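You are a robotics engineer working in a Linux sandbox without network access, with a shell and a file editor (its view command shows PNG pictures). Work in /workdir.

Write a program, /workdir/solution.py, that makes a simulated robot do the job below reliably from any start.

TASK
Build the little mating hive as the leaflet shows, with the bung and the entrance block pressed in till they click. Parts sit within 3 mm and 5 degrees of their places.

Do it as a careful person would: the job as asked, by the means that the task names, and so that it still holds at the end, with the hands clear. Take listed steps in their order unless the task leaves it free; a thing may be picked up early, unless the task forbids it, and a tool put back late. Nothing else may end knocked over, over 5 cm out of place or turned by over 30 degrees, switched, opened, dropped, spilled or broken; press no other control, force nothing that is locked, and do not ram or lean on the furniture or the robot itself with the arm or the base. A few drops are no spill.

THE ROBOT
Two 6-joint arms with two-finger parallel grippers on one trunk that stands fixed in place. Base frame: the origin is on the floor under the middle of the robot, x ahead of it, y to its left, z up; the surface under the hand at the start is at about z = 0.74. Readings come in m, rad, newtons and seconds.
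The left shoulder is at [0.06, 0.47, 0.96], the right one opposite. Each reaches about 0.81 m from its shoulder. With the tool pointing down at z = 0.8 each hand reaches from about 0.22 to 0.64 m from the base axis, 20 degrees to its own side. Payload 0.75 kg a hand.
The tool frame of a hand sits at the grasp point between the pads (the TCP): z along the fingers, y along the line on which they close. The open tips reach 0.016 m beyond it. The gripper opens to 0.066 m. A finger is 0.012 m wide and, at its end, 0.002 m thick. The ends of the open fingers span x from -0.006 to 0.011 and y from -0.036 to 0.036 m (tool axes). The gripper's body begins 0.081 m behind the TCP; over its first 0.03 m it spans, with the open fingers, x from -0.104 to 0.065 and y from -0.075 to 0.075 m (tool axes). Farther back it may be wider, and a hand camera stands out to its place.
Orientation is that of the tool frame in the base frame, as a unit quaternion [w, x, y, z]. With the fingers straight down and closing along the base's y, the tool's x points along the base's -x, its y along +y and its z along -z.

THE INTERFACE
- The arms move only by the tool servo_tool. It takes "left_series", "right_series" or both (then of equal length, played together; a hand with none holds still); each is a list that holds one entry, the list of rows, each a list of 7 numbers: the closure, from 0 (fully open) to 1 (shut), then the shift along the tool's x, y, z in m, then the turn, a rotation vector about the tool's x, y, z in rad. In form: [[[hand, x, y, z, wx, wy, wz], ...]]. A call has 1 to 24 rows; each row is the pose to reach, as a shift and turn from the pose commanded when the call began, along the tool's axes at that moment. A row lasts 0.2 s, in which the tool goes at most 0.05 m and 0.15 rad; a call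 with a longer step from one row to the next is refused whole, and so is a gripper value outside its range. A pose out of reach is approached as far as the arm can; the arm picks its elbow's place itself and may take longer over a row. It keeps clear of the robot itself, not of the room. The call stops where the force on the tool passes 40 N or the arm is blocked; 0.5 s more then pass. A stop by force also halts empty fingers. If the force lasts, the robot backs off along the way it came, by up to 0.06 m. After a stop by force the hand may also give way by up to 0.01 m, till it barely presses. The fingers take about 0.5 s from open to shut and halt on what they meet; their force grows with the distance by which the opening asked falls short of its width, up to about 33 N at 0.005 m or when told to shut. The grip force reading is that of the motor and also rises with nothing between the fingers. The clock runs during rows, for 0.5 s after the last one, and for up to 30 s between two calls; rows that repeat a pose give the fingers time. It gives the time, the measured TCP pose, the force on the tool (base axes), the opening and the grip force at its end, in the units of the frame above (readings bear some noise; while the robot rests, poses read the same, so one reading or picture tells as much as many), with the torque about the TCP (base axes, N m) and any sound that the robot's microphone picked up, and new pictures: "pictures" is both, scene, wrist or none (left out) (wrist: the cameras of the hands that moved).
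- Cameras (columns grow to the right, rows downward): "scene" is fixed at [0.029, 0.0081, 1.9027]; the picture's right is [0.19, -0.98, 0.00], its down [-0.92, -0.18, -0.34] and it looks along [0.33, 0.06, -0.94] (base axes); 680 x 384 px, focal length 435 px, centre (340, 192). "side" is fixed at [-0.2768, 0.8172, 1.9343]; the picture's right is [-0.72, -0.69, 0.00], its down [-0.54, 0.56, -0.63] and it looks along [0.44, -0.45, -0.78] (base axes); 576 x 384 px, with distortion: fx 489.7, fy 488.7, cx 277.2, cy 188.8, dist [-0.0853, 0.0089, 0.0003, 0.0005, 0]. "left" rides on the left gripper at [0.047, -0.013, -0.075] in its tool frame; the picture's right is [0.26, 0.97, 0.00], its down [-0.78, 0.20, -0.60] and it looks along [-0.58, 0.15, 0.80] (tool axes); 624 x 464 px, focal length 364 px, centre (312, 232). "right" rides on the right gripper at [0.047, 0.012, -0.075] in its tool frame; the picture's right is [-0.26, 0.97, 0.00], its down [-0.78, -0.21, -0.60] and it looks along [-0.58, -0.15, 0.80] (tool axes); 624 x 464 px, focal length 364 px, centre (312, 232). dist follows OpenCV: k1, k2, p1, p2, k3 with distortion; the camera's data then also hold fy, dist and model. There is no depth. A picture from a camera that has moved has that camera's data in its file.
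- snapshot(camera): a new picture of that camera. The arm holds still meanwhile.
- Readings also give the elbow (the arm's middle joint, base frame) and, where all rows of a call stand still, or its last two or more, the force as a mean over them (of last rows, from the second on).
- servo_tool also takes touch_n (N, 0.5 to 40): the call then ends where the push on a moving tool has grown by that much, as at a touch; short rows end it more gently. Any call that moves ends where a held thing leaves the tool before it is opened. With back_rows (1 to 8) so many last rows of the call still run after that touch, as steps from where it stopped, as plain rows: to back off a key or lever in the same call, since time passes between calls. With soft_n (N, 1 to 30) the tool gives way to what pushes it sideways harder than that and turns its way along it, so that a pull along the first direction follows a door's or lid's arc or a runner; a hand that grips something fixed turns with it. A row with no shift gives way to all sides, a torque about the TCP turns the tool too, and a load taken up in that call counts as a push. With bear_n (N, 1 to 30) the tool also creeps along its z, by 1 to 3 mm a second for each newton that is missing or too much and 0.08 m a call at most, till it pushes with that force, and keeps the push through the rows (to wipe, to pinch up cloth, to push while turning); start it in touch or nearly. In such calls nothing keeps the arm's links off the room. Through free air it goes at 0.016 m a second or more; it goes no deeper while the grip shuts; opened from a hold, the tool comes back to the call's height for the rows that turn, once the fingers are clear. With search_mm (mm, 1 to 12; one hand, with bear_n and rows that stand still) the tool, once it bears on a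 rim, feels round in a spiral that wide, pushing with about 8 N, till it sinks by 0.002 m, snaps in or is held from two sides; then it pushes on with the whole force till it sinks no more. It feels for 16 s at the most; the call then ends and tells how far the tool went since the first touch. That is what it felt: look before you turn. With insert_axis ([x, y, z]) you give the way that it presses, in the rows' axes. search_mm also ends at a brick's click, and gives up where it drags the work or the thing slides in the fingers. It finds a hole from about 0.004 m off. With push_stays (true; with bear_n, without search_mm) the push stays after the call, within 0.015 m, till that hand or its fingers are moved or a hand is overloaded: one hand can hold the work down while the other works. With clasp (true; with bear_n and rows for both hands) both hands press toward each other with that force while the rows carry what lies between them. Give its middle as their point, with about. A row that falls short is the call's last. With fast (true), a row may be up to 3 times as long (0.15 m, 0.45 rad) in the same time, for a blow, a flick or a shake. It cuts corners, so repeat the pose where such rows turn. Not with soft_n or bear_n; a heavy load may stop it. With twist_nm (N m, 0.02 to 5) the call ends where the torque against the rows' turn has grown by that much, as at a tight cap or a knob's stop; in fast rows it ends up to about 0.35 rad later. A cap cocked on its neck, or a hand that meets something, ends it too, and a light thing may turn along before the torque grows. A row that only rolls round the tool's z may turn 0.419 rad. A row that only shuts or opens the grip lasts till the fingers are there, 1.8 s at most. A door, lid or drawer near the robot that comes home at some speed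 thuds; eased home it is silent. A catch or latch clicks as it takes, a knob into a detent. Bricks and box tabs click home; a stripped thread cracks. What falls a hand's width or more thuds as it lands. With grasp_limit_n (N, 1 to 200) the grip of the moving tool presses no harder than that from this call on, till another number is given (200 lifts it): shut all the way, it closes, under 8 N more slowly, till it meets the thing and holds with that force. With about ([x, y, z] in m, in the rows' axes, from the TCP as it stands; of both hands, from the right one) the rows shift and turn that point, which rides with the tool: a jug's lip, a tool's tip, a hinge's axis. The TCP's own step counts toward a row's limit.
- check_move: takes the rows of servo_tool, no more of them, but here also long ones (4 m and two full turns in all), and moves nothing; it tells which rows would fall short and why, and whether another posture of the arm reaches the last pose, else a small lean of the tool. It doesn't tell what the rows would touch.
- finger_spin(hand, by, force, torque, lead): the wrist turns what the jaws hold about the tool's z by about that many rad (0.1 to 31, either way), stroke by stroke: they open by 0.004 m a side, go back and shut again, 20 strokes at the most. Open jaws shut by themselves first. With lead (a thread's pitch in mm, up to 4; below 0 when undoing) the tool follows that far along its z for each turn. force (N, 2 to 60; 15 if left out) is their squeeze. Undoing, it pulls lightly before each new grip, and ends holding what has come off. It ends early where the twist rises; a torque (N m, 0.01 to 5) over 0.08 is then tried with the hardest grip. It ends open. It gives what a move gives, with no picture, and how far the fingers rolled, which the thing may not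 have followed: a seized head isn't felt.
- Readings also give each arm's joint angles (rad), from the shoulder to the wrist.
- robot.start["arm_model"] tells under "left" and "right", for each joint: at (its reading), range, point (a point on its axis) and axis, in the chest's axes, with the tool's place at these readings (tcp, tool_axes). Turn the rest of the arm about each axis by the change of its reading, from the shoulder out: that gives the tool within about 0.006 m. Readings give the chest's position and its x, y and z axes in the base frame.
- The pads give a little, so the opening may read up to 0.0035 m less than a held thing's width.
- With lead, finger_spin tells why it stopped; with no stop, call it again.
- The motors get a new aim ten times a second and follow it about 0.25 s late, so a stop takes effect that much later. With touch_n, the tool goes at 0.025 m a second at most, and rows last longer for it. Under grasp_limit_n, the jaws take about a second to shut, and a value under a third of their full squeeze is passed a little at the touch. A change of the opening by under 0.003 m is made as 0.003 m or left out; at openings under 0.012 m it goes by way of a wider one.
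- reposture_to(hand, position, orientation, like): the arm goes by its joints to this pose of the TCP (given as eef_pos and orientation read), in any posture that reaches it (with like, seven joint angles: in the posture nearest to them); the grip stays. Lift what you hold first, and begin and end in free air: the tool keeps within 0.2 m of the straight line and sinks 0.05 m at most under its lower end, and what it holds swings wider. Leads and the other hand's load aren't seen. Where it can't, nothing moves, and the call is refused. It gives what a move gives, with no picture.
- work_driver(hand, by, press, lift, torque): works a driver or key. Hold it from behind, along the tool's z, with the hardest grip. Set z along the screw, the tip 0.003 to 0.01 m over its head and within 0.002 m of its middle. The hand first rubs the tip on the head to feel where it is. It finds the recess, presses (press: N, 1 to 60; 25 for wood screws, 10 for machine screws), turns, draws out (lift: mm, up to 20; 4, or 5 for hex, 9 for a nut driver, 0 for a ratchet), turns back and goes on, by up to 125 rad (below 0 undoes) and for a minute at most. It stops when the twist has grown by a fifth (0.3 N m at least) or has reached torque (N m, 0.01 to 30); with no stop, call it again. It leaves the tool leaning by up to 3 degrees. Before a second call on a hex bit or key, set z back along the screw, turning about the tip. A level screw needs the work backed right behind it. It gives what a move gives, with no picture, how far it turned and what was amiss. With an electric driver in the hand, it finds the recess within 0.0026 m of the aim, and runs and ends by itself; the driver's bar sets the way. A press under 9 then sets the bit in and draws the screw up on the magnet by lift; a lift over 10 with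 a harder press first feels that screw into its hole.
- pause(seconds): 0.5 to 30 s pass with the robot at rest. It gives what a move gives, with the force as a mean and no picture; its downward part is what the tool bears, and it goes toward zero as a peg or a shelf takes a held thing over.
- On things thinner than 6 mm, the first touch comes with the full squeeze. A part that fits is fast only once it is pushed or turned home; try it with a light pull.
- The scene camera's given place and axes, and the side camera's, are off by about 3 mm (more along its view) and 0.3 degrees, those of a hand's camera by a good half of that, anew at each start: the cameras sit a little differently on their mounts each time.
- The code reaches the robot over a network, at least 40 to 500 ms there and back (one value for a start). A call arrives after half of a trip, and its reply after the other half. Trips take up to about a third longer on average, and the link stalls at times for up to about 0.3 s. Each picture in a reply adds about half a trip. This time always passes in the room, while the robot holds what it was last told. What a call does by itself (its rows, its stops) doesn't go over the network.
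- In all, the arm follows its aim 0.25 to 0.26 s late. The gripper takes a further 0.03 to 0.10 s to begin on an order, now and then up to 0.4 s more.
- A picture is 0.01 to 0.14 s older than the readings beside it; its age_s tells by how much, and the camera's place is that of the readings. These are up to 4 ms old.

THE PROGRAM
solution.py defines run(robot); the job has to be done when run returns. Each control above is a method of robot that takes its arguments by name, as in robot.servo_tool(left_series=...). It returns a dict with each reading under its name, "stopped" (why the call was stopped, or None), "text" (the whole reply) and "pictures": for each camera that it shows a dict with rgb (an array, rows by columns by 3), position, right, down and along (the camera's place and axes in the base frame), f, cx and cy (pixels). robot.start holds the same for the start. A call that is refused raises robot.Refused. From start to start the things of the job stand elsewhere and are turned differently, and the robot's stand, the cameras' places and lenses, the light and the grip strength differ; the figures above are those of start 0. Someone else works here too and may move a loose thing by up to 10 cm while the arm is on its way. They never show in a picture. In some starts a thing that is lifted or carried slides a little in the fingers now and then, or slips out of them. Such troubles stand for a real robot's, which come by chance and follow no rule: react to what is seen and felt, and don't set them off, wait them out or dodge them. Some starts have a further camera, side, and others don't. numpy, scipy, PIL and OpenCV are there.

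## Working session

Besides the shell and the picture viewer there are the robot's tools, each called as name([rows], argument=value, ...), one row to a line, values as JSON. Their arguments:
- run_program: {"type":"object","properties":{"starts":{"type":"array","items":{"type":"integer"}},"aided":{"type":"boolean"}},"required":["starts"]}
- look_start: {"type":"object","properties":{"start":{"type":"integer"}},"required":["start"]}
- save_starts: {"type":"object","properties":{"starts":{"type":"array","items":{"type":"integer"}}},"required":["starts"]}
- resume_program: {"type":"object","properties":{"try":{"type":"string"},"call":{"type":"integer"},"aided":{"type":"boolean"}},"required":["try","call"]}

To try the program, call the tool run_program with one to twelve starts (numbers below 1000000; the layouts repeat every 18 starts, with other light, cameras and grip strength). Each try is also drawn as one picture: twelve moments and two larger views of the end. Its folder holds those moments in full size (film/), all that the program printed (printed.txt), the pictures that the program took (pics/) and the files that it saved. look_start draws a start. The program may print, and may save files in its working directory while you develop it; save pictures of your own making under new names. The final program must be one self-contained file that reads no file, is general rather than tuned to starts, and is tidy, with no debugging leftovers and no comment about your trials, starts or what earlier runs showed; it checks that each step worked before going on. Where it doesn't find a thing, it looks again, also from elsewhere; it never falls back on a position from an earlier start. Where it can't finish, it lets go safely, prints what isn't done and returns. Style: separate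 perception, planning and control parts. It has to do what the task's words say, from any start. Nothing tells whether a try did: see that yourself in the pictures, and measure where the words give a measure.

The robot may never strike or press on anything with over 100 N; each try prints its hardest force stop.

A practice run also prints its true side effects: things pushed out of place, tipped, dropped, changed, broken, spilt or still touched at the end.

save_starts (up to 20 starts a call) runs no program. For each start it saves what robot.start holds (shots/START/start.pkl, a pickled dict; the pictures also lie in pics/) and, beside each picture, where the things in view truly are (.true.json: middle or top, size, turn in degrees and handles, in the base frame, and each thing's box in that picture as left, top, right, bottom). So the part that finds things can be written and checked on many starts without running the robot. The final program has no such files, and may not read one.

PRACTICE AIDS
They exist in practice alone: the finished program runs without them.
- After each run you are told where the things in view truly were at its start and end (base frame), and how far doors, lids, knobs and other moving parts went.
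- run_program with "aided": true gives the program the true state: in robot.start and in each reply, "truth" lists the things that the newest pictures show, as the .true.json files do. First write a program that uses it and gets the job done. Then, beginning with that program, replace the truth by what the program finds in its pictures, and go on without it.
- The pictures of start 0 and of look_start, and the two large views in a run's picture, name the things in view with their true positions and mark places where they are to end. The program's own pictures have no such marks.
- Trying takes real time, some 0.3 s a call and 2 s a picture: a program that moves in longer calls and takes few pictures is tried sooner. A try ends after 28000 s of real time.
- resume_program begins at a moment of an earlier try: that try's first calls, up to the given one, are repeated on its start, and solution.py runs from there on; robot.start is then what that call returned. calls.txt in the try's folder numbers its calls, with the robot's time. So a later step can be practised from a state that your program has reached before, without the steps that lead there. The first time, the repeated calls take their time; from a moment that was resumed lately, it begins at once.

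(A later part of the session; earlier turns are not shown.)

```bash
cd /workdir; cat dev/src/50_control.py dev/src/62_handling.py
```

```text
# ============================================================ control

class Stopped(Trouble):
    """The robot ended a move early."""


class Arm:
    """Drives one arm along joint paths and makes up for the play in its joints.

    A joint comes to rest short of its aim by `bias + play * direction`; both
    are learnt from the readings after each free move.
    """

    PLAY = np.array([0.002, 0.02, 0.009, 0.004, 0.004, 0.004])
    STIFFNESS = np.array([155, 260, 230, 80, 80, 20])

    def __init__(self, rig, hand):
        self.rig, self.world, self.hand, self.kin = rig, rig.world, hand, hand.kin
        self.closure = 0.0
        self.start_afresh()
        upright = self.kin.inverse(pose(DOWN[:3, :3], self.kin.forward(hand.q)[:3, 3]))
        if np.abs(upright - hand.q).max() < 0.1:
            self.aim = upright

    def start_afresh(self):
        """Takes the arm to be aimed at where it is, as it is after a stop."""
        self.aim, self.side = self.hand.q.copy(), np.zeros(6)
        self.lag = np.c_[np.zeros(6), self.PLAY]
        self.lag_doubt = np.array([np.diag([0.008, 0.25 * play]) ** 2 for play in self.PLAY])

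    @property
    def q(self):
        return self.world.joints(self.hand)

    @property
    def pose(self):
        return self.world.pose(self.hand)

    def solve(self, poses):
        q = self.kin.inverse(poses)
        if np.isnan(q).any():
            raise Trouble(f'out of the {self.hand.name} arm\'s reach')
        return q

    def aims(self, postures, step):
        """The joint aims, one for each row, that take the arm through true postures."""
        corners = np.vstack([self.q, postures])
        tools = self.kin.forward(corners)
        moves = [difference(b, a) for a, b in zip(tools[:-1], tools[1:])]
        rows = np.maximum([max(np.linalg.norm(m[:3]) / step, np.linalg.norm(m[3:]) / 0.12) for m in moves],
                          np.abs(np.diff(corners, axis=0) * [0.5, 0.5, 0.4, 0.4, 0.25, 0.2]).max(1) / step)
        marks = np.r_[0, np.cumsum(rows)]
        times = np.linspace(0, marks[-1], int(marks[-1]) + 2)
        path = np.stack([np.interp(times, marks, joint) for joint in corners.T], 1)
        aims, turned = [], path[0]
        for q in path[1:]:
            moving = np.abs(q - turned) > 0.0006
            self.side = np.where(moving, np.sign(q - turned), self.side)
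            turned = np.where(moving, q, turned)
            aims.append(q - self.world.correction(self.hand) + self.lag[:, 0] + self.lag[:, 1] * self.side)
        return aims

    def learn(self, before):
        """Updates bias and play from where the joints have come to rest."""
        moved = self.hand.q - before
        for j, (lag, doubt) in enumerate(zip(self.lag, self.lag_doubt)):
            doubt[0, 0] += 0.0008 ** 2 + 0.006 ** 2 * min(np.abs(moved).max(), 1)
            sense = np.array([1, self.side[j]])
            gain = doubt @ sense / (sense @ doubt @ sense + 0.0015 ** 2)
            lag += gain * (self.aim[j] - self.hand.q[j] - sense @ lag)
            doubt -= np.outer(gain, sense @ doubt)
            lag[1] = np.clip(lag[1], 0.3 * self.PLAY[j], 1.8 * self.PLAY[j])

    def follow(self, postures, step=0.03, free=True, rest=0):
        before = self.hand.q
        aims = self.aims(postures, step)
        self.rig.play({self: aims + aims[-1:] * rest})
        if free:
            self.learn(before)

    def straight(self, goal, step=0.015, free=True):
        self.follow(self.solve(line(self.pose, goal)), step, free)

    def travel(self, goal):
        """Goes to a posture by a clear way."""
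        self.follow(Room(self.world, self.hand).route(self.q, goal, self.world.random), rest=2)

    def withdraw(self, posture):
        """Goes to a posture of rest, unless it is there."""
        if np.abs(self.q - posture).max() > 0.2:
            self.travel(posture)

    def error(self, goal, point=np.eye(4)):
        """How far a frame that rides with the tool is from where the tool's goal puts it."""
        return difference(goal @ point, self.pose @ point)

    def settle(self, goal, within=0.001, point=np.eye(4), tries=5):
        """Corrects the pose till the readings agree with the goal."""
        for _ in range(tries):
            error = self.error(goal, point)
            if max(np.linalg.norm(error * [1, 1, 0.5, 0, 0, 0]), 0.08 * np.linalg.norm(error[3:])) < within:
                return
            self.follow(self.solve(goal[None]), 0.01)

    def lift(self, way, least=0.0, step=0.015):
        """Moves straight by a vector, or as far along it as the arm goes with ease."""
        q = self.kin.inverse(line(self.pose, shift(*way) @ self.pose, 0.005))
        count = np.argmin(np.r_[strain(q) < max(strain(self.q), 1) + 1.5, False])
        if count < len(q) * least / np.linalg.norm(way):
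            raise Trouble(f'the {self.hand.name} hand cannot draw back')
        if count:
            self.follow(q[:count], step)

    def pushing(self, goal, force, point):
        """The aim that has a point on the tool push with a force while the tool is held at its goal."""
        q = self.solve(goal)
        give = force @ self.kin.jacobian(q, (goal @ point)[:3, 3])[:3] / self.STIFFNESS
        bias, play = self.lag.T
        return q - self.world.correction(self.hand) + bias + give + 0.5 * np.clip(give, -play, play)

    def prepare(self, opening):
        """Sets the fingers' opening for the next move."""
        self.closure = float(np.clip(1 - opening / FULL_OPENING, 0, 1))

    def grip(self, opening, **options):
        self.prepare(opening)
        self.rig.play({self: [self.aim] * 2}, **options)


class Rig:
    """The robot: sends rows, keeps the world's readings up to date, takes pictures."""

    def __init__(self, robot, world):
        self.robot, self.world, self.heard = robot, world, ''
        self.read(robot.start)
        self.arms = {name: Arm(self, hand) for name, hand in world.hands.items()}
        for name in HANDS:
            self.picture(name, robot.start['pictures'].get(name))

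    def read(self, reply):
        """Joint angles are read coarsely, so the finer reading of the TCP refines them."""
        weights = np.repeat([1 / 0.0001, 1 / 0.0006], 3)
        for name, hand in self.world.hands.items():
            q = np.delete(reply[name + '_joint angles'], 2)
            axes = Rotation.from_quat(np.roll(reply[name + '_orientation'], -1)).as_matrix()
            gap = difference(pose(axes, reply[name + '_eef_pos']), hand.kin.forward(q))
            system = np.r_[hand.kin.jacobian(q) * weights[:, None], np.eye(6) / 0.0005]
            hand.q = q + np.linalg.lstsq(system, np.r_[gap * weights, np.zeros(6)], rcond=None)[0]
            hand.opening, hand.force = reply[name + '_width'], reply[name + '_ft_force']
        self.heard += str(reply.get('heard', ''))

    def play(self, aims, **options):
        """Sends joint aims for one or both arms as rows of tool poses."""
        length = max(map(len, aims.values()))
        joints = np.stack([[arm.aim] + rows + rows[-1:] * (length - len(rows)) for arm, rows in aims.items()], 1)
        path = []
        for a, b in zip(joints[:-1], joints[1:]):
            moves = np.array([difference(arm.kin.forward(v), arm.kin.forward(u)) for arm, u, v in zip(aims, a, b)])
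            parts = (np.linalg.norm(moves.reshape(-1, 2, 3), axis=2) / [0.045, 0.13]).max()
            path += list(np.linspace(a, b, int(parts) + 2)[1:])
        for rows in np.array_split(path, len(path) // 23 + 1):
            series = {}
            for k, arm in enumerate(aims):
                steps = inverse(arm.kin.forward(arm.aim)) @ arm.kin.forward(rows[:, k])
                series[arm.hand.name + '_series'] = [[[arm.closure] + to_vector(s).tolist() for s in steps]]
            try:
                reply = self.robot.servo_tool(**series, **options)
            except self.robot.Refused as refusal:
                raise Trouble(f'the robot has refused a move: {refusal}') from refusal
            self.read(reply)
            halted = False
            for k, arm in enumerate(aims):
                arm.aim = rows[-1, k]
                if reply['stopped'] or f'{arm.hand.name} hand out of reach' in reply['text']:
                    arm.start_afresh()
                    halted = True
            if halted:
                raise Stopped(reply['stopped'] or 'a move has fallen short')

    def relax(self, arms):
        """Takes the push off some arms: aims them at where they are."""
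        for arm in arms:
            arm.side = np.zeros(6)
        self.play({arm: [arm.hand.q + arm.lag[:, 0]] for arm in arms})

    def picture(self, camera, data=None):
        if data is None:
            data = self.robot.snapshot(camera=camera)['pictures'][camera]
        hand = self.world.hands.get(camera)
        picture = Picture(data, hand)
        if hand:
            if hand.camera is None:
                hand.camera, hand.lens = inverse(hand.kin.forward(hand.q)) @ picture.given, Lens(data)
            self.world.age(hand)
        return picture


class Handling:
    """Takes parts up, passes them on and sets them down."""

    def __init__(self, rig, lookout):
        self.rig, self.world, self.lookout = rig, rig.world, lookout

    def reach(self, arm, thing, tool, opening, look):
        """Brings the open fingers round a thing, checking on it from just above."""
        back = shift(z=-0.045)
        arm.prepare(opening)
        arm.travel(arm.solve(self.world.pose(thing) @ tool @ back))
        for _ in range(3):
            look()
            off = np.linalg.norm(arm.error(self.world.pose(thing) @ tool @ back)[:3])
            if off > 0.03:
                raise Trouble(f'the {thing.name} has moved')
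            if off < 0.005:
                break
            arm.straight(self.world.pose(thing) @ tool @ back)
        goal = self.world.pose(thing) @ tool
        arm.straight(goal @ shift(z=-0.03), 0.01)
        arm.settle(goal @ shift(z=-0.03), 0.0015, tries=2)
        arm.straight(goal, 0.01)
        arm.settle(goal, 0.0015, tries=2)

    def reach_down(self, arm, thing, tool):
        """Reaches for a thing that stands on the table or on another."""
        def look():
            if not self.lookout.confirm(thing, [self.rig.picture(arm.hand.name)]):
                raise Trouble(f'the {thing.name} is not under the hand')

        self.reach(arm, thing, tool, GRIPS[thing.kind].opening, look)

    @staticmethod
    def shut_on(arm, thing, limit=200):
        width = GRIPS[thing.kind].width
        arm.grip(0, grasp_limit_n=limit)
        if not width - 0.0045 < arm.hand.opening < width + (0.003 if limit == 200 else 0.012):
            raise Trouble(f'the fingers have missed the {thing.name}')

    def take_hold(self, arm, thing, grip, limit=200):
        """Shuts the fingers and takes the thing to be held in the given grip."""
        self.shut_on(arm, thing, limit)
        off = to_vector(inverse(grip @ PAD) @ self.world.relative(arm.hand, thing) @ PAD) * [1, 0, 1, 0, 1, 0]
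        pad = grip @ PAD @ from_vector(off)
        self.world.put(thing, arm.hand, PAD @ inverse(pad), GRIPPED * (1 if limit == 200 else 2), pad)

    def loosen(self, thing, share):
        """Allows for a held part having moved in the fingers."""
        self.world.doubt(thing, GRIPPED * share, self.world.relative(thing.parent, thing) @ PAD)

    @staticmethod
    def has_slipped(thing):
        return thing.parent.opening < GRIPS[thing.kind].width - 0.0045

    def check_held(self, thing, pictures):
        """Finds how a part sits in the fingers now."""
        world, hand = self.world, thing.parent
        if self.has_slipped(thing):
            raise Trouble(f'the {thing.name} has slipped from the fingers')
        if world.fit([thing], pictures):
            return
        held = world.relative(thing, hand)
        guesses = [PAD @ turn(1, swing) @ inverse(PAD) @ held for swing in (0, -0.15, 0.15, -0.35, 0.35)]
        if not (world.search([thing], pictures, hand, guesses, GRIPPED * [3, 1, 3, 1.5, 3, 1.5], inverse(held) @ PAD)
                or world.fit([thing], pictures, 0.6)):
            raise Trouble(f'the {thing.name} is not seen in the fingers')

    def pick(self, arm, thing, number, tool):
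        """Lifts a part clear of its support, in the grip of this number."""
        world, grip = self.world, GRIPS[thing.kind].tools[number]
        self.reach_down(arm, thing, tool)
        rise = 0.03 if thing.parent is None else 0.14 if thing.parent.kind == 'floor' else 0.11
        tipped = not np.allclose(tool, grip)
        self.take_hold(arm, thing, grip, 10 if tipped else 200)
        up, clear = world.pose(thing)[:3, 2], arm.pose[2, 3] + 0.026
        arm.lift(0.028 * up, 0.015, 0.008)
        if tipped:
            for _ in range(2):
                if arm.pose[2, 3] < clear - 0.003:
                    arm.lift([0, 0, clear + 0.002 - arm.pose[2, 3]], step=0.008)
            arm.grip(0, grasp_limit_n=200)
        arm.lift((rise - 0.028) * up)
        self.check_held(thing, [self.rig.picture(arm.hand.name)])

    def let_go(self, arm, thing, support, at, spread, gap=0.012):
        """Opens the fingers, leaves the thing on its support, and draws back."""
        self.world.put(thing, support, at, spread)
        with contextlib.suppress(Stopped):
            self.rig.relax([arm])
        arm.grip(GRIPS[thing.kind].width + gap)
        arm.lift(-0.05 * arm.pose[:3, 2], 0.03)

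    def set_down(self, arm, thing, at):
        def tool(rise):
            return shift(z=rise) @ at @ self.world.relative(arm.hand, thing)

        arm.travel(arm.solve(tool(0.035)))
        self.check_held(thing, [self.rig.picture(arm.hand.name)])
        arm.straight(tool(0.008), 0.01)
        arm.straight(tool(-0.003), 0.005, free=False)
        now = self.world.pose(thing)
        self.let_go(arm, thing, None, shift(*now[:2, 3], at[2, 3]) @ turn(2, yaw_of(now)), 0.5 * LYING)

    def pass_on(self, thing):
        """The right hand gives the part that it holds to the left."""
        world, grips = self.world, GRIPS[thing.kind]
        left, right = self.rig.arms.values()
        held = world.relative(right.hand, thing)
        costs, poses = meeting_costs(world, thing, [grips.nearest(held)])
        room = Room(world, right.hand, other_arm=False)
        for _, k, i in cheapest(costs):
            if room.tool_clearance(poses[i] @ held) > 0.025:
                break
        else:
            raise Trouble(f'no place to pass the {thing.name} on')
        self.make_way(left, right, right.solve(poses[i] @ held))
        right.travel(right.solve(poses[i] @ held))
        self.loosen(thing, 0.5)
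        self.reach(left, thing, grips.tools[k], grips.opening,
                   lambda: self.check_held(thing, [self.rig.picture(name) for name in HANDS]))
        self.take_hold(left, thing, grips.tools[k])
        self.loosen(thing, 1)
        right.grip(grips.opening + 0.01)
        right.lift(-0.06 * right.pose[:3, 2], 0.03)

    def make_way(self, arm, mover, posture):
        """Draws an arm back if the other one needs its place."""
        room = Room(self.world, arm.hand)
        room.add_arm(mover.hand, posture, mover.hand.opening)
        for thing in self.world.riders(mover.hand):
            room.add(thing, mover.kin.forward(posture) @ self.world.relative(thing, mover.hand))
        if room.clearance(arm.q)[0] < 0.04:
            arm.travel(READY)

    def get_clear(self, arm):
        """Takes a hand away from whatever it was at, and notes if it has lost its part."""
        world = self.world
        for thing in world.riders(arm.hand):
            arm.grip(0, grasp_limit_n=200)
            if self.has_slipped(thing):
                world.forget(thing)
            else:
                self.loosen(thing, 1)
                foot = apply(world.pose(thing), thing.shape.skin)[:, 2].min()
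                return arm.lift([0, 0, max(TABLE + 0.155 - foot, 0.01)], step=0.01)
        arm.grip(arm.hand.opening + 0.01)
        if Room(world, arm.hand).clearance(arm.q)[0] < 0.02:
            arm.lift(-0.05 * arm.pose[:3, 2])
```

```bash
cd /workdir; cat dev/src/64_fitting.py dev/src/66_job.py
```

```text
class Fitting:
    """Lowers the part that the left hand holds into its place, while the right hand's camera watches."""

    def __init__(self, job, thing):
        self.world, self.rig, self.lookout, self.handling = job.world, job.rig, job.lookout, job.handling
        self.arm, self.helper, self.floor = job.left, job.right, job.floor
        self.thing, self.gates = thing, GATES[thing.kind]
        places = places_of(thing)
        tools = self.world.pose(self.floor) @ places @ self.world.relative(self.arm.hand, thing)
        self.seat = places[effort(self.arm.kin, tools, self.gates[0] + 0.02).argmin()]
        self.foot = shift(z=thing.shape.bounds[2, 0])

    @property
    def place(self):
        """Where on the floor the part is to go."""
        return self.seat

    def tool(self, rise=0.0, out=0.0):
        """The tool's pose that has the part this far above its place, and in front of it."""
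        return (self.world.pose(self.floor) @ shift(0, -out, rise) @ self.place
                @ self.world.relative(self.arm.hand, self.thing))

    def offset(self):
        """The part's foot against its place: shifts and turns in the part's axes."""
        return to_vector(inverse(self.place @ self.foot) @ self.world.relative(self.thing, self.floor) @ self.foot)

    def height(self):
        """How far the highest corner of the part's foot is above its place."""
        off = self.offset()
        return off[2] + np.abs(off[4:2:-1]) @ self.thing.shape.bounds[:2, 1]

    def hover(self):
        """The tool's pose from which the fitting begins."""
        return self.tool(self.gates[0] + 0.03)

    def approach(self, tool):
        """Posts the right hand's camera, then brings the left hand to a pose over the hive."""
        floor, room = self.world.pose(self.floor), Room(self.world, self.helper.hand)
        for rise in (0, self.gates[0] + 0.03):
            room.add_arm(self.arm.hand, self.arm.solve(shift(z=rise - self.gates[0] - 0.03) @ tool), FULL_OPENING)
            room.add(self.thing, floor @ shift(z=rise) @ self.place)
        outline = self.thing.shape.corners * [1.15, 1.15, 0] + np.tile([[0, 0, -0.02], [0, 0, 0.025]], (4, 1))
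        points = apply(floor @ shift(z=self.gates[0]) @ self.place @ self.foot, outline)
        self.lookout.view(self.helper, points, 0.24, 0.7, room, self.thing.watched_from)
        self.thing.watched_from.append(self.helper.q)
        self.arm.travel(self.arm.solve(tool))

    def look(self, cameras=HANDS):
        pictures = [self.rig.picture(name) for name in cameras]
        before = self.world.pose(self.floor)
        if not self.lookout.confirm(self.floor, pictures):
            raise Trouble('the hive is not seen')
        if np.linalg.norm((self.world.pose(self.floor) - before)[:3, 3]) > 0.03:
            raise Trouble('the hive has moved')
        self.handling.check_held(self.thing, pictures)

    def touched(self):
        """Allows for what a touch may have done to the part in the fingers and to the hive."""
        self.handling.loosen(self.thing, 0.7)
        self.world.doubt(self.floor, NUDGED)

    def bring_over(self):
        self.approach(self.hover())
        self.handling.loosen(self.thing, 0.5)
        self.look()

    def offer(self, gate, depth):
        """Lines the part up over a rim and lowers it gently."""
        arm = self.arm
        arm.straight(self.tool(gate + 0.008), 0.008)
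        self.look()
        point = self.world.relative(self.thing, arm.hand) @ self.foot
        for rise in (0.006, 0.0045, 0.003):
            arm.settle(self.tool(gate + rise), 0.0004, point, 2)
        arm.straight(self.tool(gate - depth), 0.003, free=False)
        self.touched()
        self.look()

    def pass_gate(self, gate):
        """Offers the part to a rim till the cameras see that it is past, or home if the rim is a low one."""
        for accepted in np.linspace(0.45, 0.85, 6) if self.thing.kind == 'feeder' else [1.6] * 6:
            if gate > 0.03:
                self.offer(gate, 0.008)
                if self.height() < gate - 0.002:
                    return
            else:
                self.offer(gate, gate + 0.003)
                at = self.world.relative(self.thing, self.floor)
                if self.height() < 0.0035 and misfit(self.thing, at) < accepted:
                    return
        raise Trouble(f'the {self.thing.name} does not go in')

    def insert(self):
        for gate in self.gates:
            self.pass_gate(gate)
        if self.gates[-1] > 0.03:
            self.arm.straight(self.tool(-0.004), 0.008, free=False)
            if self.offset()[2] > 0.004:
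                raise Trouble(f'the {self.thing.name} sticks on its way down')

    def release(self):
        """Lets go, and sees where the part and its loose neighbours have come to rest."""
        world, loose = self.world, self.world['feeder']
        self.handling.let_go(self.arm, self.thing, self.floor, self.place, SEATED, 0.007)
        world.doubt(self.floor, 3 * NUDGED)
        if loose.parent is self.floor and self.thing.kind in ('feeder', 'excluder'):
            world.doubt(loose, 3 * NUDGED)
        if not self.lookout.confirm(self.thing, [self.rig.picture(name) for name in HANDS]):
            self.lookout.locate(self.thing, self.arm)

    def fit(self):
        self.bring_over()
        self.insert()
        self.release()


class PressFitting(Fitting):
    """A push fit: the part is started in its hole and then pressed till it clicks.

    WAY is the push's direction on the floor; FACE is where shut fingertips can push on the part.
    """

    WAY = FACE = None

    def backing(self, force):
        """The aims of the arms that take up the push."""
        return {}

    def hears_click(self):
        return 'snap' in self.rig.heard or 'click' in self.rig.heard

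    def press(self, goal, point):
        """Has a point on the tool push ever harder, with the tool kept straight."""
        arm, axes, trim = self.arm, self.world.pose(self.floor)[:3, :3], np.zeros(6)
        with contextlib.suppress(Stopped):
            for force in range(3, 34, 3):
                if self.hears_click() or force > 15 and np.linalg.norm(arm.hand.force) > 37:
                    break
                trimmed = goal @ point @ from_vector(trim) @ inverse(point)
                push = axes @ (force * np.array(self.WAY) - [0, 0, 3])
                self.rig.play({arm: [arm.pushing(trimmed, push, point)] * 3, **self.backing(force)})
                trim[3:] += 0.8 * arm.error(goal)[3:] @ (goal @ point)[:3, :3]
        with contextlib.suppress(Stopped):
            self.rig.relax([arm, *self.backing(0)])
        self.thing.clicked = self.hears_click()
        self.world.doubt(self.floor, 2 * NUDGED)

    def insert(self):
        middle = shift(*self.thing.shape.bounds.mean(1))
        for _ in range(2):
            self.start_in()
            self.press(self.tool(), self.world.relative(self.thing, self.arm.hand) @ middle)
            if self.thing.clicked:
                return
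            self.handling.loosen(self.thing, 2)
            self.look()

    def push_home(self):
        """Presses with the shut fingertips on a part that sticks in its hole."""
        world, arm, thing = self.world, self.arm, self.thing
        grip = GRIPS[thing.kind].tools[fitting_costs(arm.kin, thing, world.pose(self.floor)).argmin()]
        tools = places_of(thing) @ self.FACE @ pose(grip[:3, :3]) @ inverse(TIP)
        chosen = tools[effort(arm.kin, world.pose(self.floor) @ tools, 0.03).argmin()]

        def tool(out):
            ahead = (world.relative(thing, self.floor) - PLACES[thing.name])[:3, 3]
            return world.pose(self.floor) @ shift(*ahead - out * np.round(self.WAY)) @ chosen

        arm.prepare(0)
        self.approach(tool(0.03))
        if not self.lookout.confirm(thing, [self.rig.picture('left')]):
            raise Trouble(f'the {thing.name} is not seen')
        arm.straight(tool(0.008), 0.008)
        arm.settle(tool(0.004), 0.001, TIP, 2)
        arm.straight(tool(0), 0.004, free=False)
        self.press(tool(0), TIP)
        arm.straight(tool(0.02), 0.008, free=False)
        world.put(thing, self.floor, self.place if thing.clicked else world.relative(thing, self.floor), 2 * SEATED)

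    def stand_down(self):
        """Lets go of the part if it is in its hole, where it must not be lifted."""
        thing = self.thing
        if thing.parent is self.arm.hand and (thing.clicked or self.has_entered()):
            at = self.place if thing.clicked else self.world.relative(thing, self.floor)
            self.handling.let_go(self.arm, thing, self.floor, at, SEATED, 0.007)
            self.world.doubt(self.floor, 4 * NUDGED)

    def fit(self):
        self.rig.heard = ''
        try:
            if self.thing.parent is self.arm.hand:
                self.bring_over()
                self.insert()
            else:
                self.push_home()
        finally:
            self.stand_down()
        self.lookout.locate(self.floor, self.arm)


class BungFitting(PressFitting):
    WAY, FACE = (0, 0, -1), mm(z=22)

    def look(self, cameras=HANDS):
        self.world.doubt(self.world['crown'], 0.5 * NUDGED)
        super().look(cameras)

    @property
    def place(self):
        return self.world.relative(self.world['crown'], self.floor) @ inverse(PLACES['crown']) @ self.seat

    def has_entered(self):
        x, y, z = self.offset()[:3]
        return np.hypot(x, y) < 0.005 and z + max(np.hypot(x, y) - 0.001, 0) < self.gates[0] - 0.0005

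    def start_in(self):
        for _ in range(5):
            if self.has_entered():
                return
            self.offer(self.gates[0], self.gates[0] + 0.003)
        if np.linalg.norm(self.offset()[:2]) > 0.002:
            raise Trouble('the bung does not go in')


class BlockFitting(PressFitting):
    """Slides the block into the entrance, while the right hand's fingertips back the hive."""

    WAY, FACE = (0, 1, -0.1), mm(0, -19.5, 9)
    brace = None

    @property
    def place(self):
        return shift(x=self.world.relative(self.world['front wall'], self.floor)[0, 3]) @ self.seat

    def set_brace(self):
        world, arm = self.world, self.helper
        tools = world.pose(self.floor) @ mm(y=15) @ BRACES
        gaps = Room(world, arm.hand, opening=0, other_arm=False).tool_clearance(tools)
        costs = effort(arm.kin, world.pose(self.floor) @ BRACES) + BRACE_COSTS + tightness(gaps, 0.004, 0.012)
        if not np.isfinite(costs.min()):
            raise Trouble('the right hand cannot back the hive')

        def brace(out):
            return world.pose(self.floor) @ mm(y=out) @ BRACES[costs.argmin()]

        arm.prepare(0)
        arm.travel(arm.solve(brace(35)))
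        if not self.lookout.confirm(self.floor, [self.rig.picture('right')]):
            raise Trouble('the hive is not seen')
        self.brace = BRACES[costs.argmin()]
        arm.straight(brace(10), 0.01)
        arm.settle(brace(6), 0.001, TIP, 2)
        arm.straight(brace(0), 0.004, free=False)

    def backing(self, force):
        floor = self.world.pose(self.floor)
        return {self.helper: [self.helper.pushing(floor @ self.brace, -0.8 * force * floor[:3, 1], TIP)] * 3}

    def look(self, cameras=('left',)):
        super().look(cameras)

    def hover(self):
        return self.tool(0.025, 0.035)

    def approach(self, tool):
        self.lookout.clear_for(self.arm)
        self.arm.travel(self.arm.solve(tool))
        self.set_brace()

    def has_entered(self):
        x, y, z = self.offset()[:3]
        return -0.0055 < y < 0.005 and np.hypot(x, z) < 0.004

    def start_in(self):
        arm = self.arm
        for _ in range(6):
            if self.has_entered():
                return
            self.draw_out()
            arm.straight(self.tool(0.005, 0.015), 0.008)
            self.look()
            for rise, out in ((0.003, 0.013), (0.001, 0.012)):
                arm.settle(self.tool(rise, out), 0.0004, self.world.relative(self.thing, arm.hand), 2)
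            arm.straight(self.tool(0, 0.001), 0.003, free=False)
            self.touched()
            self.look()
        if not self.has_entered():
            raise Trouble('the block does not go in')

    def draw_out(self):
        if np.linalg.norm(self.offset()[:3]) < 0.012:
            self.arm.straight(self.tool(0.001, 0.014), 0.004, free=False)

    def stand_down(self):
        if self.brace is not None:
            self.helper.lift(self.world.pose(self.floor)[:3, 1] * 0.04, 0.01)
        super().stand_down()
        if self.thing.parent is self.arm.hand:
            self.draw_out()
class Job:
    """Goes through the leaflet. Each step starts from what is known, so it can be taken up again."""

    PASSED_ON = ('excluder', 'frame', 'roof')
    TRIES = 6

    def __init__(self, robot):
        self.world = World()
        self.rig = Rig(robot, self.world)
        self.left, self.right = self.rig.arms.values()
        self.lookout = Lookout(self.rig)
        self.handling = Handling(self.rig, self.lookout)
        self.floor = self.world['floor']
        self.plan, self.station_cost = Floorplan(self.world), 0.0

    def is_done(self, thing):
        if thing.kind in ('block', 'bung'):
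            return thing.clicked and thing.parent is self.floor
        return thing.parent is self.floor and misfit(thing, self.world.relative(thing, self.floor)) < 1

    def to_do(self):
        return [self.world[name] for name in PLACES if not self.is_done(self.world[name])]

    def park_part(self, thing, way):
        """Sets a part down out of the floor's way, where the left hand can take it as it needs to."""
        arm = self.rig.arms[plan_parking(self.world, thing, way)[0].name]
        self.lookout.locate(thing, arm)
        hand, number, tool, at = plan_parking(self.world, thing, way)
        if hand is arm.hand:
            self.handling.pick(arm, thing, number, tool)
            self.handling.set_down(arm, thing, at)

    def put_back(self):
        """Sets down whatever the hands hold."""
        for arm in self.rig.arms.values():
            for thing in self.world.riders(arm.hand):
                self.handling.set_down(arm, thing, plan_setting_down(self.world, thing))

    def drag(self, way):
        """Draws the floor some way over the table, by one of its posts."""
        world, arm, floor = self.world, self.left, self.floor
        self.lookout.clear_for(arm)
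        tool, poses = plan_stroke(world, way)
        self.handling.reach_down(arm, floor, tool)
        self.handling.shut_on(arm, floor)
        start, held = world.pose(floor), world.relative(floor, arm.hand)
        corners = np.r_[start[None], poses] @ inverse(held)
        with contextlib.suppress(Stopped):
            arm.follow(arm.solve(np.concatenate([line(a, b) for a, b in zip(corners, corners[1:])])), 0.008, False, 3)
        at = arm.pose @ held
        at = on_table(*at[:2, 3], yaw_of(at))
        self.handling.let_go(arm, floor, None, at, LYING, FULL_OPENING)
        self.lookout.view_thing(arm, floor)
        post = shift(*(tool @ PAD)[:2, 3])
        lag = np.sign(wrap(yaw_of(start) - yaw_of(at))) * np.radians([4, 12, -4, 20, 28, -12])
        guesses = at @ post @ turn(2, lag) @ inverse(post)
        if not world.search(self.lookout.group(floor), [self.rig.picture('left')], None, guesses, LYING, post):
            self.lookout.locate(floor, arm)

    def bring_floor(self):
        """Clears the way and draws the floor to its station."""
        world = self.world
        self.put_back()
        for name in self.plan.MOVABLE:
            if world[name].local is None:
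                self.lookout.find_fallen(world[name])
        for _ in range(16):
            self.lookout.glance()
            way, gain = self.plan.plan()
            arrived = gain < 0.45
            if arrived:
                way = world.pose(self.floor)[None]
            in_way = [thing for thing in self.plan.movable() if is_in_way(world, thing, way, 0 if arrived else 0.014)
                      or not arrived and is_awkward(world, thing, way[-1])]
            if in_way:
                self.park_part(in_way[0], way)
            elif arrived:
                break
            else:
                self.drag(way)
        self.station_cost = self.plan.work_cost(world.pose(self.floor))

    def take(self, thing):
        """Picks a part up: with the left hand if it can take it as its place asks, or else with the right."""
        world, station = self.world, self.world.pose(self.floor)
        for _ in range(3):
            if thing.parent is None and thing.kind not in self.PASSED_ON and is_awkward(world, thing, station):
                self.park_part(thing, station[None])
        onward = {self.left: fitting_costs(self.left.kin, thing, station)}
        if thing.kind in self.PASSED_ON:
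            onward[self.right] = meeting_costs(world, thing, slice(None))[0].min((1, 2)) + 0.3 * GRIPS[thing.kind].costs
        arm = min(onward, key=lambda arm: (picking_costs(world, arm.hand, thing)[0] + onward[arm]).min())
        self.lookout.locate(thing, arm)
        costs, tools = picking_costs(world, arm.hand, thing)
        for number, in cheapest(costs + onward[arm], 1):
            return self.handling.pick(arm, thing, number, tools[number])
        raise Trouble(f'the {thing.name} cannot be reached')

    def build(self, thing):
        """Gets a part from wherever it is into its place."""
        world = self.world
        if thing.local is None:
            self.lookout.find_fallen(thing)
        if self.is_done(thing):
            return
        method = {'block': BlockFitting, 'bung': BungFitting}.get(thing.kind, Fitting)
        sticks = thing.parent is self.floor and method is not Fitting and method(self, thing).has_entered()
        if not (isinstance(thing.parent, Hand) or sticks):
            self.lookout.glance()
            is_open = world['crown'].parent is not self.floor
            if is_open and self.plan.work_cost(world.pose(self.floor)) > self.station_cost + 2:
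                self.bring_floor()
            self.take(thing)
        if thing.parent is self.right.hand:
            self.handling.pass_on(thing)
        method(self, thing).fit()
        if not self.is_done(thing):
            raise Trouble(f'the {thing.name} is not in its place')

    def recover(self, thoroughly):
        """Gets the hands clear after trouble and, if asked, looks over the whole table again."""
        arms = sorted(self.rig.arms.values(), key=lambda arm: len(self.world.riders(arm.hand)))
        for arm in arms:
            with contextlib.suppress(Trouble):
                self.handling.get_clear(arm)
        for arm in 2 * arms:
            with contextlib.suppress(Trouble):
                arm.withdraw(READY)
        if thoroughly and self.floor.local is not None:
            with contextlib.suppress(Trouble):
                self.lookout.park()
                self.lookout.glance()
                self.lookout.calibrate(0.15)

    def attempt(self, step, *arguments):
        for count in range(self.TRIES):
            try:
                return step(*arguments)
            except Trouble as trouble:
                print(f'{trouble}.')
                self.recover(thoroughly=count % 2 == 1)
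        raise Trouble('it has been tried often enough')

    def work(self):
        self.attempt(self.lookout.first_survey)
        self.attempt(self.bring_floor)
        for _ in range(len(LEAFLET) + 3):
            if self.to_do():
                self.attempt(self.build, self.to_do()[0])

    def finish(self):
        """Leaves the hands empty and clear, and tells how the job stands."""
        for step in (self.put_back, self.lookout.park):
            with contextlib.suppress(Trouble):
                step()
        left_over = ', '.join(thing.name for thing in self.to_do())
        print(f'Not done: {left_over}.' if left_over else 'The hive is built.')


def run(robot):
    job = Job(robot)
    try:
        job.work()
    except Trouble as trouble:
        print(f'Stopping: {trouble}.')
    job.finish()
```

```bash
cd /workdir; cat dev/src/60_lookout.py dev/src/40_planning.py
```

```text
# ============================================================ the job

# How far a pose may be off: along x, y, z in metres and about them in radians.
LYING = np.array([0.005, 0.005, 0.0002, 0.001, 0.001, 0.04])
NUDGED = np.array([0.0006, 0.0006, 0, 0, 0, 0.004])
SLOTTED = np.array([0.001, 0.001, 0.0002, 0.008, 0.008, 0.005])
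GRIPPED = np.array([0.0012, 0.0004, 0.0015, 0.015, 0.025, 0.015])
SEATED = np.array([0.0007, 0.0007, 0.0004, 0.006, 0.006, 0.008])
ASKEW = np.array([0.003, 0.003, 0.003, 0.05, 0.05, 0.04])


class Lookout:
    """Finds things: over the whole table with the scene camera, and closely with the hands' cameras."""

    ORDER = ('roof', 'rack', 'holder', 'floor', 'crown', 'feeder', 'block', 'bung')
    LIKELY, SURE = 0.3, 0.47

    def __init__(self, rig):
        self.rig, self.world = rig, rig.world

    def park(self):
        for arm in self.rig.arms.values():
            arm.withdraw(PARKED)

    def survey(self, camera='scene'):
        picture = self.rig.picture(camera)
        return Survey(picture, self.world.camera(picture))

    def detect(self, survey, thing, around=None, within=0.14):
        """Searches a picture for a thing that stands on the table, clear of the others."""
        others = GapMap([(self.world.pose(other), other.shape.bounds[None])
                         for other in self.world.lying() if other is not thing])

        def allowed(points):
            near = around is None or np.linalg.norm(points[..., :2] - around[:2, 3], axis=-1) < within
            free = others.gap(np.eye(4), points[..., None, :]) > 0.008
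            return near & free & (points[..., 1] < self.world.left_edge)

        return survey.find(Template(self.world, thing), allowed)

    def first_survey(self):
        world, unsure = self.world, []
        world.keep_out = [np.array([(0.2, 1), (-1, 1), (0, 0.9)])]
        self.park()
        survey = self.survey()
        for thing in world.known():
            world.forget(thing)
        for name in self.ORDER:
            thing = world[name]
            for part, (stand, slot) in SLOTS.items():
                if stand == name:
                    world.put(world[part], thing, slot, SLOTTED)
            world.put(thing, None, np.eye(4), LYING)
            score, thing.local = self.detect(survey, thing)
            unsure += [thing] * bool(score < self.SURE)
        points = np.concatenate([apply(world.pose(thing), thing.shape.skin) for thing in world.lying()])
        world.front_edge, world.left_edge = survey.table_edges(points[:, 0].min(), points[:, 1].max())
        x, y = world.pose(world['floor'])[:2, 3]
        world.keep_out = [np.array([(x + 0.175, 1.2), (y - 0.22, y + 0.22), (0, 1.1)])]
        self.calibrate(0)
        for thing in unsure:
            if not self.sight(thing):
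                self.hunt(thing)

    def calibrate(self, share):
        """Has each hand look at the floor from two places, to learn how far its arm is out of true."""
        floor = self.world['floor']
        for arm in reversed(self.rig.arms.values()):
            self.world.mistrust(arm.hand, share)
            tried = []
            if not all(self.sight(floor, arm, tried) for _ in range(2)):
                self.world.mistrust(arm.hand, 0.7)
                self.hunt(floor)
                raise Trouble(f'the {arm.hand.name} camera does not find the floor where it should be')

    def in_sight(self, thing, eye):
        """Whether the arms leave most of a thing open to view."""
        points = apply(self.world.pose(thing), thing.shape.skin)
        hidden = np.zeros(len(points), bool)
        for hand in self.world.hands.values():
            room = arm_boxes(hand, self.world.joints(hand), hand.opening)
            room += [(inverse(self.world.pose(held)), held.shape.bulk) for held in self.world.riders(hand)]
            for back, boxes in room:
                start = apply(back, [eye])[0]
                hidden |= crosses_boxes(start, apply(back, points) - start, boxes + [-0.01, 0.01])
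        return hidden.mean() < 0.15

    def glance(self):
        """Follows up the things that the scene camera shows to have been moved."""
        world, survey = self.world, self.survey()
        for thing in world.lying():
            if self.in_sight(thing, survey.camera[:3, 3]):
                here = world.pose(thing)
                score, at = self.detect(survey, thing, here)
                swing = abs(np.sin(yaw_of(at) - yaw_of(here))) * thing.shape.bounds[0, 1] * (thing.kind != 'bung')
                away = np.linalg.norm((at - here)[:2, 3])
                if score > self.SURE and away + swing > 0.025:
                    if away < 0.025 or score > self.detect(survey, thing, here, 0.02)[0] + 0.12:
                        world.put(thing, None, at, LYING)

    def group(self, thing):
        """A thing first, then all that stands together with it."""
        base = self.world.base(thing)
        return [thing] + [other for other in [base] + self.world.riders(base) if other is not thing]

    def confirm(self, thing, pictures):
        """Whether the pictures show a thing that stands about where it is thought to."""
        world, group, base = self.world, self.group(thing), self.world.base(thing)
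        if world.fit(group, pictures):
            return True
        if base is not thing:
            return self.confirm(base, pictures) and bool(
                world.fit(group, pictures)
                or world.search(group, pictures, base, [world.relative(thing, base)], ASKEW))
        if world.search(group, pictures, None, self.either_way(thing, world.pose(thing)), 1.5 * LYING):
            return True
        score, at = self.detect(Survey(pictures[0], world.camera(pictures[0])), thing, world.pose(thing))
        return score > self.LIKELY and bool(world.search(group, pictures, None, self.either_way(thing, at), LYING))

    @staticmethod
    def either_way(thing, at):
        """A pose, and the same turned round if the thing then looks much the same from afar."""
        middle = shift(*thing.shape.bounds.mean(1))
        turns = [0, np.pi] if thing.kind in ('block', 'crown') else [0]
        return at @ middle @ turn(2, np.array(turns)) @ inverse(middle)

    def view(self, arm, points, distance, height=1.0, room=None, avoid=()):
        """Takes a hand to where its camera sees some points."""
        opening = arm.hand.opening
        if not self.world.riders(arm.hand):
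            arm.prepare(opening := FULL_OPENING)
        room = room or Room(self.world, arm.hand, opening=opening)
        arm.travel(plan_view(arm.hand, room, points, distance, height, arm.q, avoid, opening))

    def view_thing(self, arm, thing, avoid=()):
        points = apply(self.world.pose(thing), thing.shape.corners)
        points = points.mean(0) + 0.7 * (points - points.mean(0))
        self.view(arm, points, 0.2 + 0.3 * np.ptp(thing.shape.bounds[0]), avoid=avoid)

    def clear_for(self, arm):
        """Gets the other arm out of the way of one that is to work on the table."""
        other = self.rig.arms[self.world.other(arm.hand).name]
        if other.pose[1, 3] * other.kin.sign > -0.2:
            other.travel(READY)

    def sight(self, thing, arm=None, tried=None):
        """Looks at a thing with a hand's camera, from several places if need be. Tells whether it is there."""
        world, tried = self.world, [] if tried is None else tried
        if arm is None:
            free = [arm for arm in self.rig.arms.values() if not world.riders(arm.hand)]
            arm = min(free, key=lambda arm: np.linalg.norm(arm.kin.shoulder - world.pose(thing)[:3, 3]))
        self.clear_for(arm)
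        for _ in range(3):
            self.view_thing(arm, thing, tried)
            tried.append(arm.q)
            pictures = [self.rig.picture(arm.hand.name)]
            if self.confirm(thing, pictures):
                guesses = self.either_way(thing, world.pose(thing))
                if thing.parent is None and len(guesses) > 1:
                    world.search([thing], pictures, None, guesses, 0.3 * LYING)
                return True
        return False

    def locate(self, thing, arm=None):
        """Makes sure of a thing's place; if it has gone from there, searches for it."""
        if not self.sight(thing, arm):
            base = self.world.base(thing)
            if base is thing or not self.sight(base, arm):
                self.hunt(base)
            else:
                self.world.forget(thing)
            raise Trouble(f'the {thing.name} was not where it had been')

    def hunt(self, thing):
        """Searches the whole table for a thing: with the scene camera, then with the hands' cameras."""
        world, last = self.world, self.world.pose(thing)
        self.park()
        spots = sorted(([0.42, y, TABLE] for y in (-0.3, -0.05, 0.2, 0.48)), key=lambda p: abs(p[1] - last[1, 3]))
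        for spot in [None] + spots:
            camera = 'scene'
            if spot:
                camera = 'left' if spot[1] > 0 else 'right'
                self.clear_for(self.rig.arms[camera])
                self.view(self.rig.arms[camera], np.array([spot]), 0.36, 1.3)
            survey = self.survey(camera)
            for around in (last, None):
                score, at = self.detect(survey, thing, around)
                if score > self.LIKELY:
                    world.put(thing, None, at, LYING)
                    if self.sight(thing):
                        return
        world.put(thing, None, last, LYING)
        raise Trouble(f'the {thing.name} cannot be found')

    def find_fallen(self, thing):
        """Looks for a part that has got away: in the stand or hive that it was over, then on the table."""
        world, last = self.world, thing.last_seen
        seats = [('floor', PLACES[thing.name])] + [SLOTS[name] for name in SLOTS if name == thing.name]
        for name, seat in seats:
            over = inverse(world.pose(world[name])) @ last
            if np.linalg.norm((over - seat)[:2, 3]) < 0.04:
                world.put(thing, world[name], shift(*over[:2, 3], seat[2, 3]) @ turn(2, yaw_of(over)), ASKEW)
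                if self.sight(thing):
                    return
        world.put(thing, None, on_table(*last[:2, 3], yaw_of(last)) @ shift(z=-thing.shape.bounds[2, 0]), LYING)
        try:
            self.hunt(thing)
        except Trouble:
            world.forget(thing)
            thing.last_seen = last
            raise


# ============================================================ planning

class Trouble(Exception):
    """A step didn't go as planned; it may be tried again."""


PARKED = np.array([-0.9, -0.6, 2.2, 0.0, 1.5, 0.0])
READY = np.array([0.1, -0.75, 2.1, 0.0, 1.6, 0.0])
ROBOT_BOXES = np.array([[(-0.5, 0.194), (-0.7, 0.7), (0.795, 0.835)],
                        [(-0.2, 0.07), (-0.07, 0.07), (0.0, 2.0)]])


def box_distance(points, boxes):
    """The distance from each point to the nearest box, below zero inside one."""
    beyond = np.abs(points[..., None, :] - boxes.mean(2)) - np.diff(boxes)[..., 0] / 2
    outside = np.sqrt((np.maximum(beyond, 0) ** 2).sum(-1))
    return (outside + np.minimum(beyond.max(-1), 0)).min(-1)


def arm_boxes(hand, q, opening):
    """An arm as obstacles: each is the way from the base into a frame, and boxes in that frame."""
    frames = hand.kin.frames(q)
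    link = np.array([[(-0.045, 0.045), (-0.05, 0.05), (-0.03, 0.33)]])
    return [(inverse(frames[1]), link + [[(0, 0.05), (0, 0), (0, 0)]]),
            (inverse(frames[3]), link), (inverse(frames[6]), gripper_boxes(opening))]


class Room:
    """What one arm has to keep clear of."""

    FAR = 0.05

    def __init__(self, world, hand, skip=(), opening=None, held=None, other_arm=True):
        self.kin = hand.kin
        riders = world.riders(hand)
        if held is None:
            held = [(thing, world.relative(thing, hand)) for thing in riders]
        self.points = np.concatenate([skin(gripper_boxes(hand.opening if opening is None else opening))]
                                     + [apply(at, thing.shape.skin) for thing, at in held])
        self.obstacles = [(np.eye(4), ROBOT_BOXES)] + [(np.eye(4), box[None]) for box in world.keep_out]
        for thing in world.known():
            if thing not in riders and thing not in skip:
                self.add(thing, world.pose(thing))
        if other_arm:
            other = world.other(hand)
            self.add_arm(other, world.joints(other), other.opening)

    def add(self, thing, at):
        self.obstacles.append((inverse(at), thing.shape.bulk))

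    def add_arm(self, hand, q, opening):
        self.obstacles += arm_boxes(hand, q, opening)

    def clearance(self, q):
        """The gap to the nearest obstacle for each posture, FAR at the most."""
        frames = self.kin.frames(np.atleast_2d(q))
        forearm = apply(frames[3], [(0, 0, z) for z in np.linspace(0, 0.3, 7)])
        points = np.concatenate([apply(frames[6], self.points), forearm], 1)
        girth = np.r_[np.zeros(len(self.points)), np.full(7, 0.05)]
        gaps = np.minimum(points[..., 2] - TABLE - girth, self.FAR)
        cloud = np.array(list(itertools.product(*zip(points.min((0, 1)), points.max((0, 1))))))
        for back, boxes in self.obstacles:
            low, high, corners = boxes[..., 0].min(0), boxes[..., 1].max(0), apply(back, cloud)
            if (corners.min(0) > high + 2 * self.FAR).any() or (corners.max(0) < low - 2 * self.FAR).any():
                continue
            local = apply(back, points)
            reach = (self.FAR + girth)[:, None]
            i, j = np.nonzero(((local > low - reach) & (local < high + reach)).all(-1))
            gaps[i, j] = np.minimum(gaps[i, j], box_distance(local[i, j], boxes) - girth[j])
        return gaps.min(1)

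    def tool_clearance(self, tools):
        """The gap for each tool pose; none at all where the arm doesn't reach."""
        q = self.kin.inverse(tools)
        gaps, reached = np.full(q.shape[:-1], -1.0), ~np.isnan(q[..., 0])
        if reached.any():
            gaps[reached] = self.clearance(q[reached])
        return gaps

    def route(self, start, goal, random):
        """A clear way between two postures, as a list of postures."""
        ends = self.clearance([start, goal])
        raised = [np.clip(q + np.array([0, -1, 0.4, 0, 0.6, 0]) * back, self.kin.LOW, self.kin.HIGH)
                  for q in (start, goal) for back in (0.2, 0.45, 0.8)]
        lifted = [self.kin.inverse(shift(z=z) @ self.kin.forward(q))
                  for q in (start, goal) for z in (0.04, 0.1)]
        nodes = [start, goal] + raised + [q for q in lifted if not np.isnan(q[0])]
        for margin in (0.03, 0.02, 0.012):
            way = self._search(np.array(nodes), ends, margin)
            if way:
                return way
            share = random.uniform(-0.1, 1.1, (12, 6))
            nodes += list(np.clip(raised[1] + share * (raised[4] - raised[1]) + random.normal(0, 0.25, (12, 6)),
                                  self.kin.LOW + 0.2, self.kin.HIGH - 0.05))
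        raise Trouble('no clear way for the arm')

    def _search(self, nodes, ends, margin):
        """A* over straight joint moves. Close to its ends a way may be as tight as they are."""
        nodes = nodes[np.r_[True, True, self.clearance(nodes[2:]) > min(margin, ends.min())]]
        lengths = np.linalg.norm((nodes[:, None] - nodes) * JOINT_REACH, axis=2) + 0.03
        queue, done = [(0.0, 0.0, [0])], set()
        while queue:
            _, cost, way = heapq.heappop(queue)
            last = way[-1]
            if last in done:
                continue
            if len(way) > 1:
                q = np.linspace(nodes[way[-2]], nodes[last], int(lengths[way[-2], last] / 0.02) + 3)
                away = np.linalg.norm((q[:, None] - nodes[:2]) * JOINT_REACH, axis=2)
                needed = np.minimum(margin, (ends - 0.003 + 0.15 * away).min(1))
                if any((self.clearance(q[k::3]) < needed[k::3]).any() for k in range(3)):
                    continue
            if last == 1:
                return list(nodes[way[1:]])
            done.add(last)
            for k in set(range(len(nodes))) - done:
                total = cost + lengths[last, k]
                heapq.heappush(queue, (total + lengths[k, 1], total, way + [k]))
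        return None


JOINT_REACH = np.array([0.5, 0.5, 0.4, 0.25, 0.25, 0.12])


def strain(q):
    """How awkward a posture is: a stretched elbow, a straight wrist, a joint near its end."""
    cost = (6 * np.maximum(1.25 - q[..., 2], 0) ** 2 + 40 * np.maximum(0.8 - q[..., 2], 0) ** 2
            + 30 * np.maximum(0.45 - q[..., 4], 0) ** 2 + 30 * np.maximum(q[..., 4] - 1.9, 0) ** 2
            + 30 * np.maximum(q[..., 2] - 2.7, 0) ** 2 + 30 * np.maximum(np.abs(q[..., 5]) - 2.6, 0) ** 2
            + np.maximum(np.abs(q[..., 3]) - 1.3, 0) ** 2)
    return np.where(np.isnan(cost), np.inf, cost)
```

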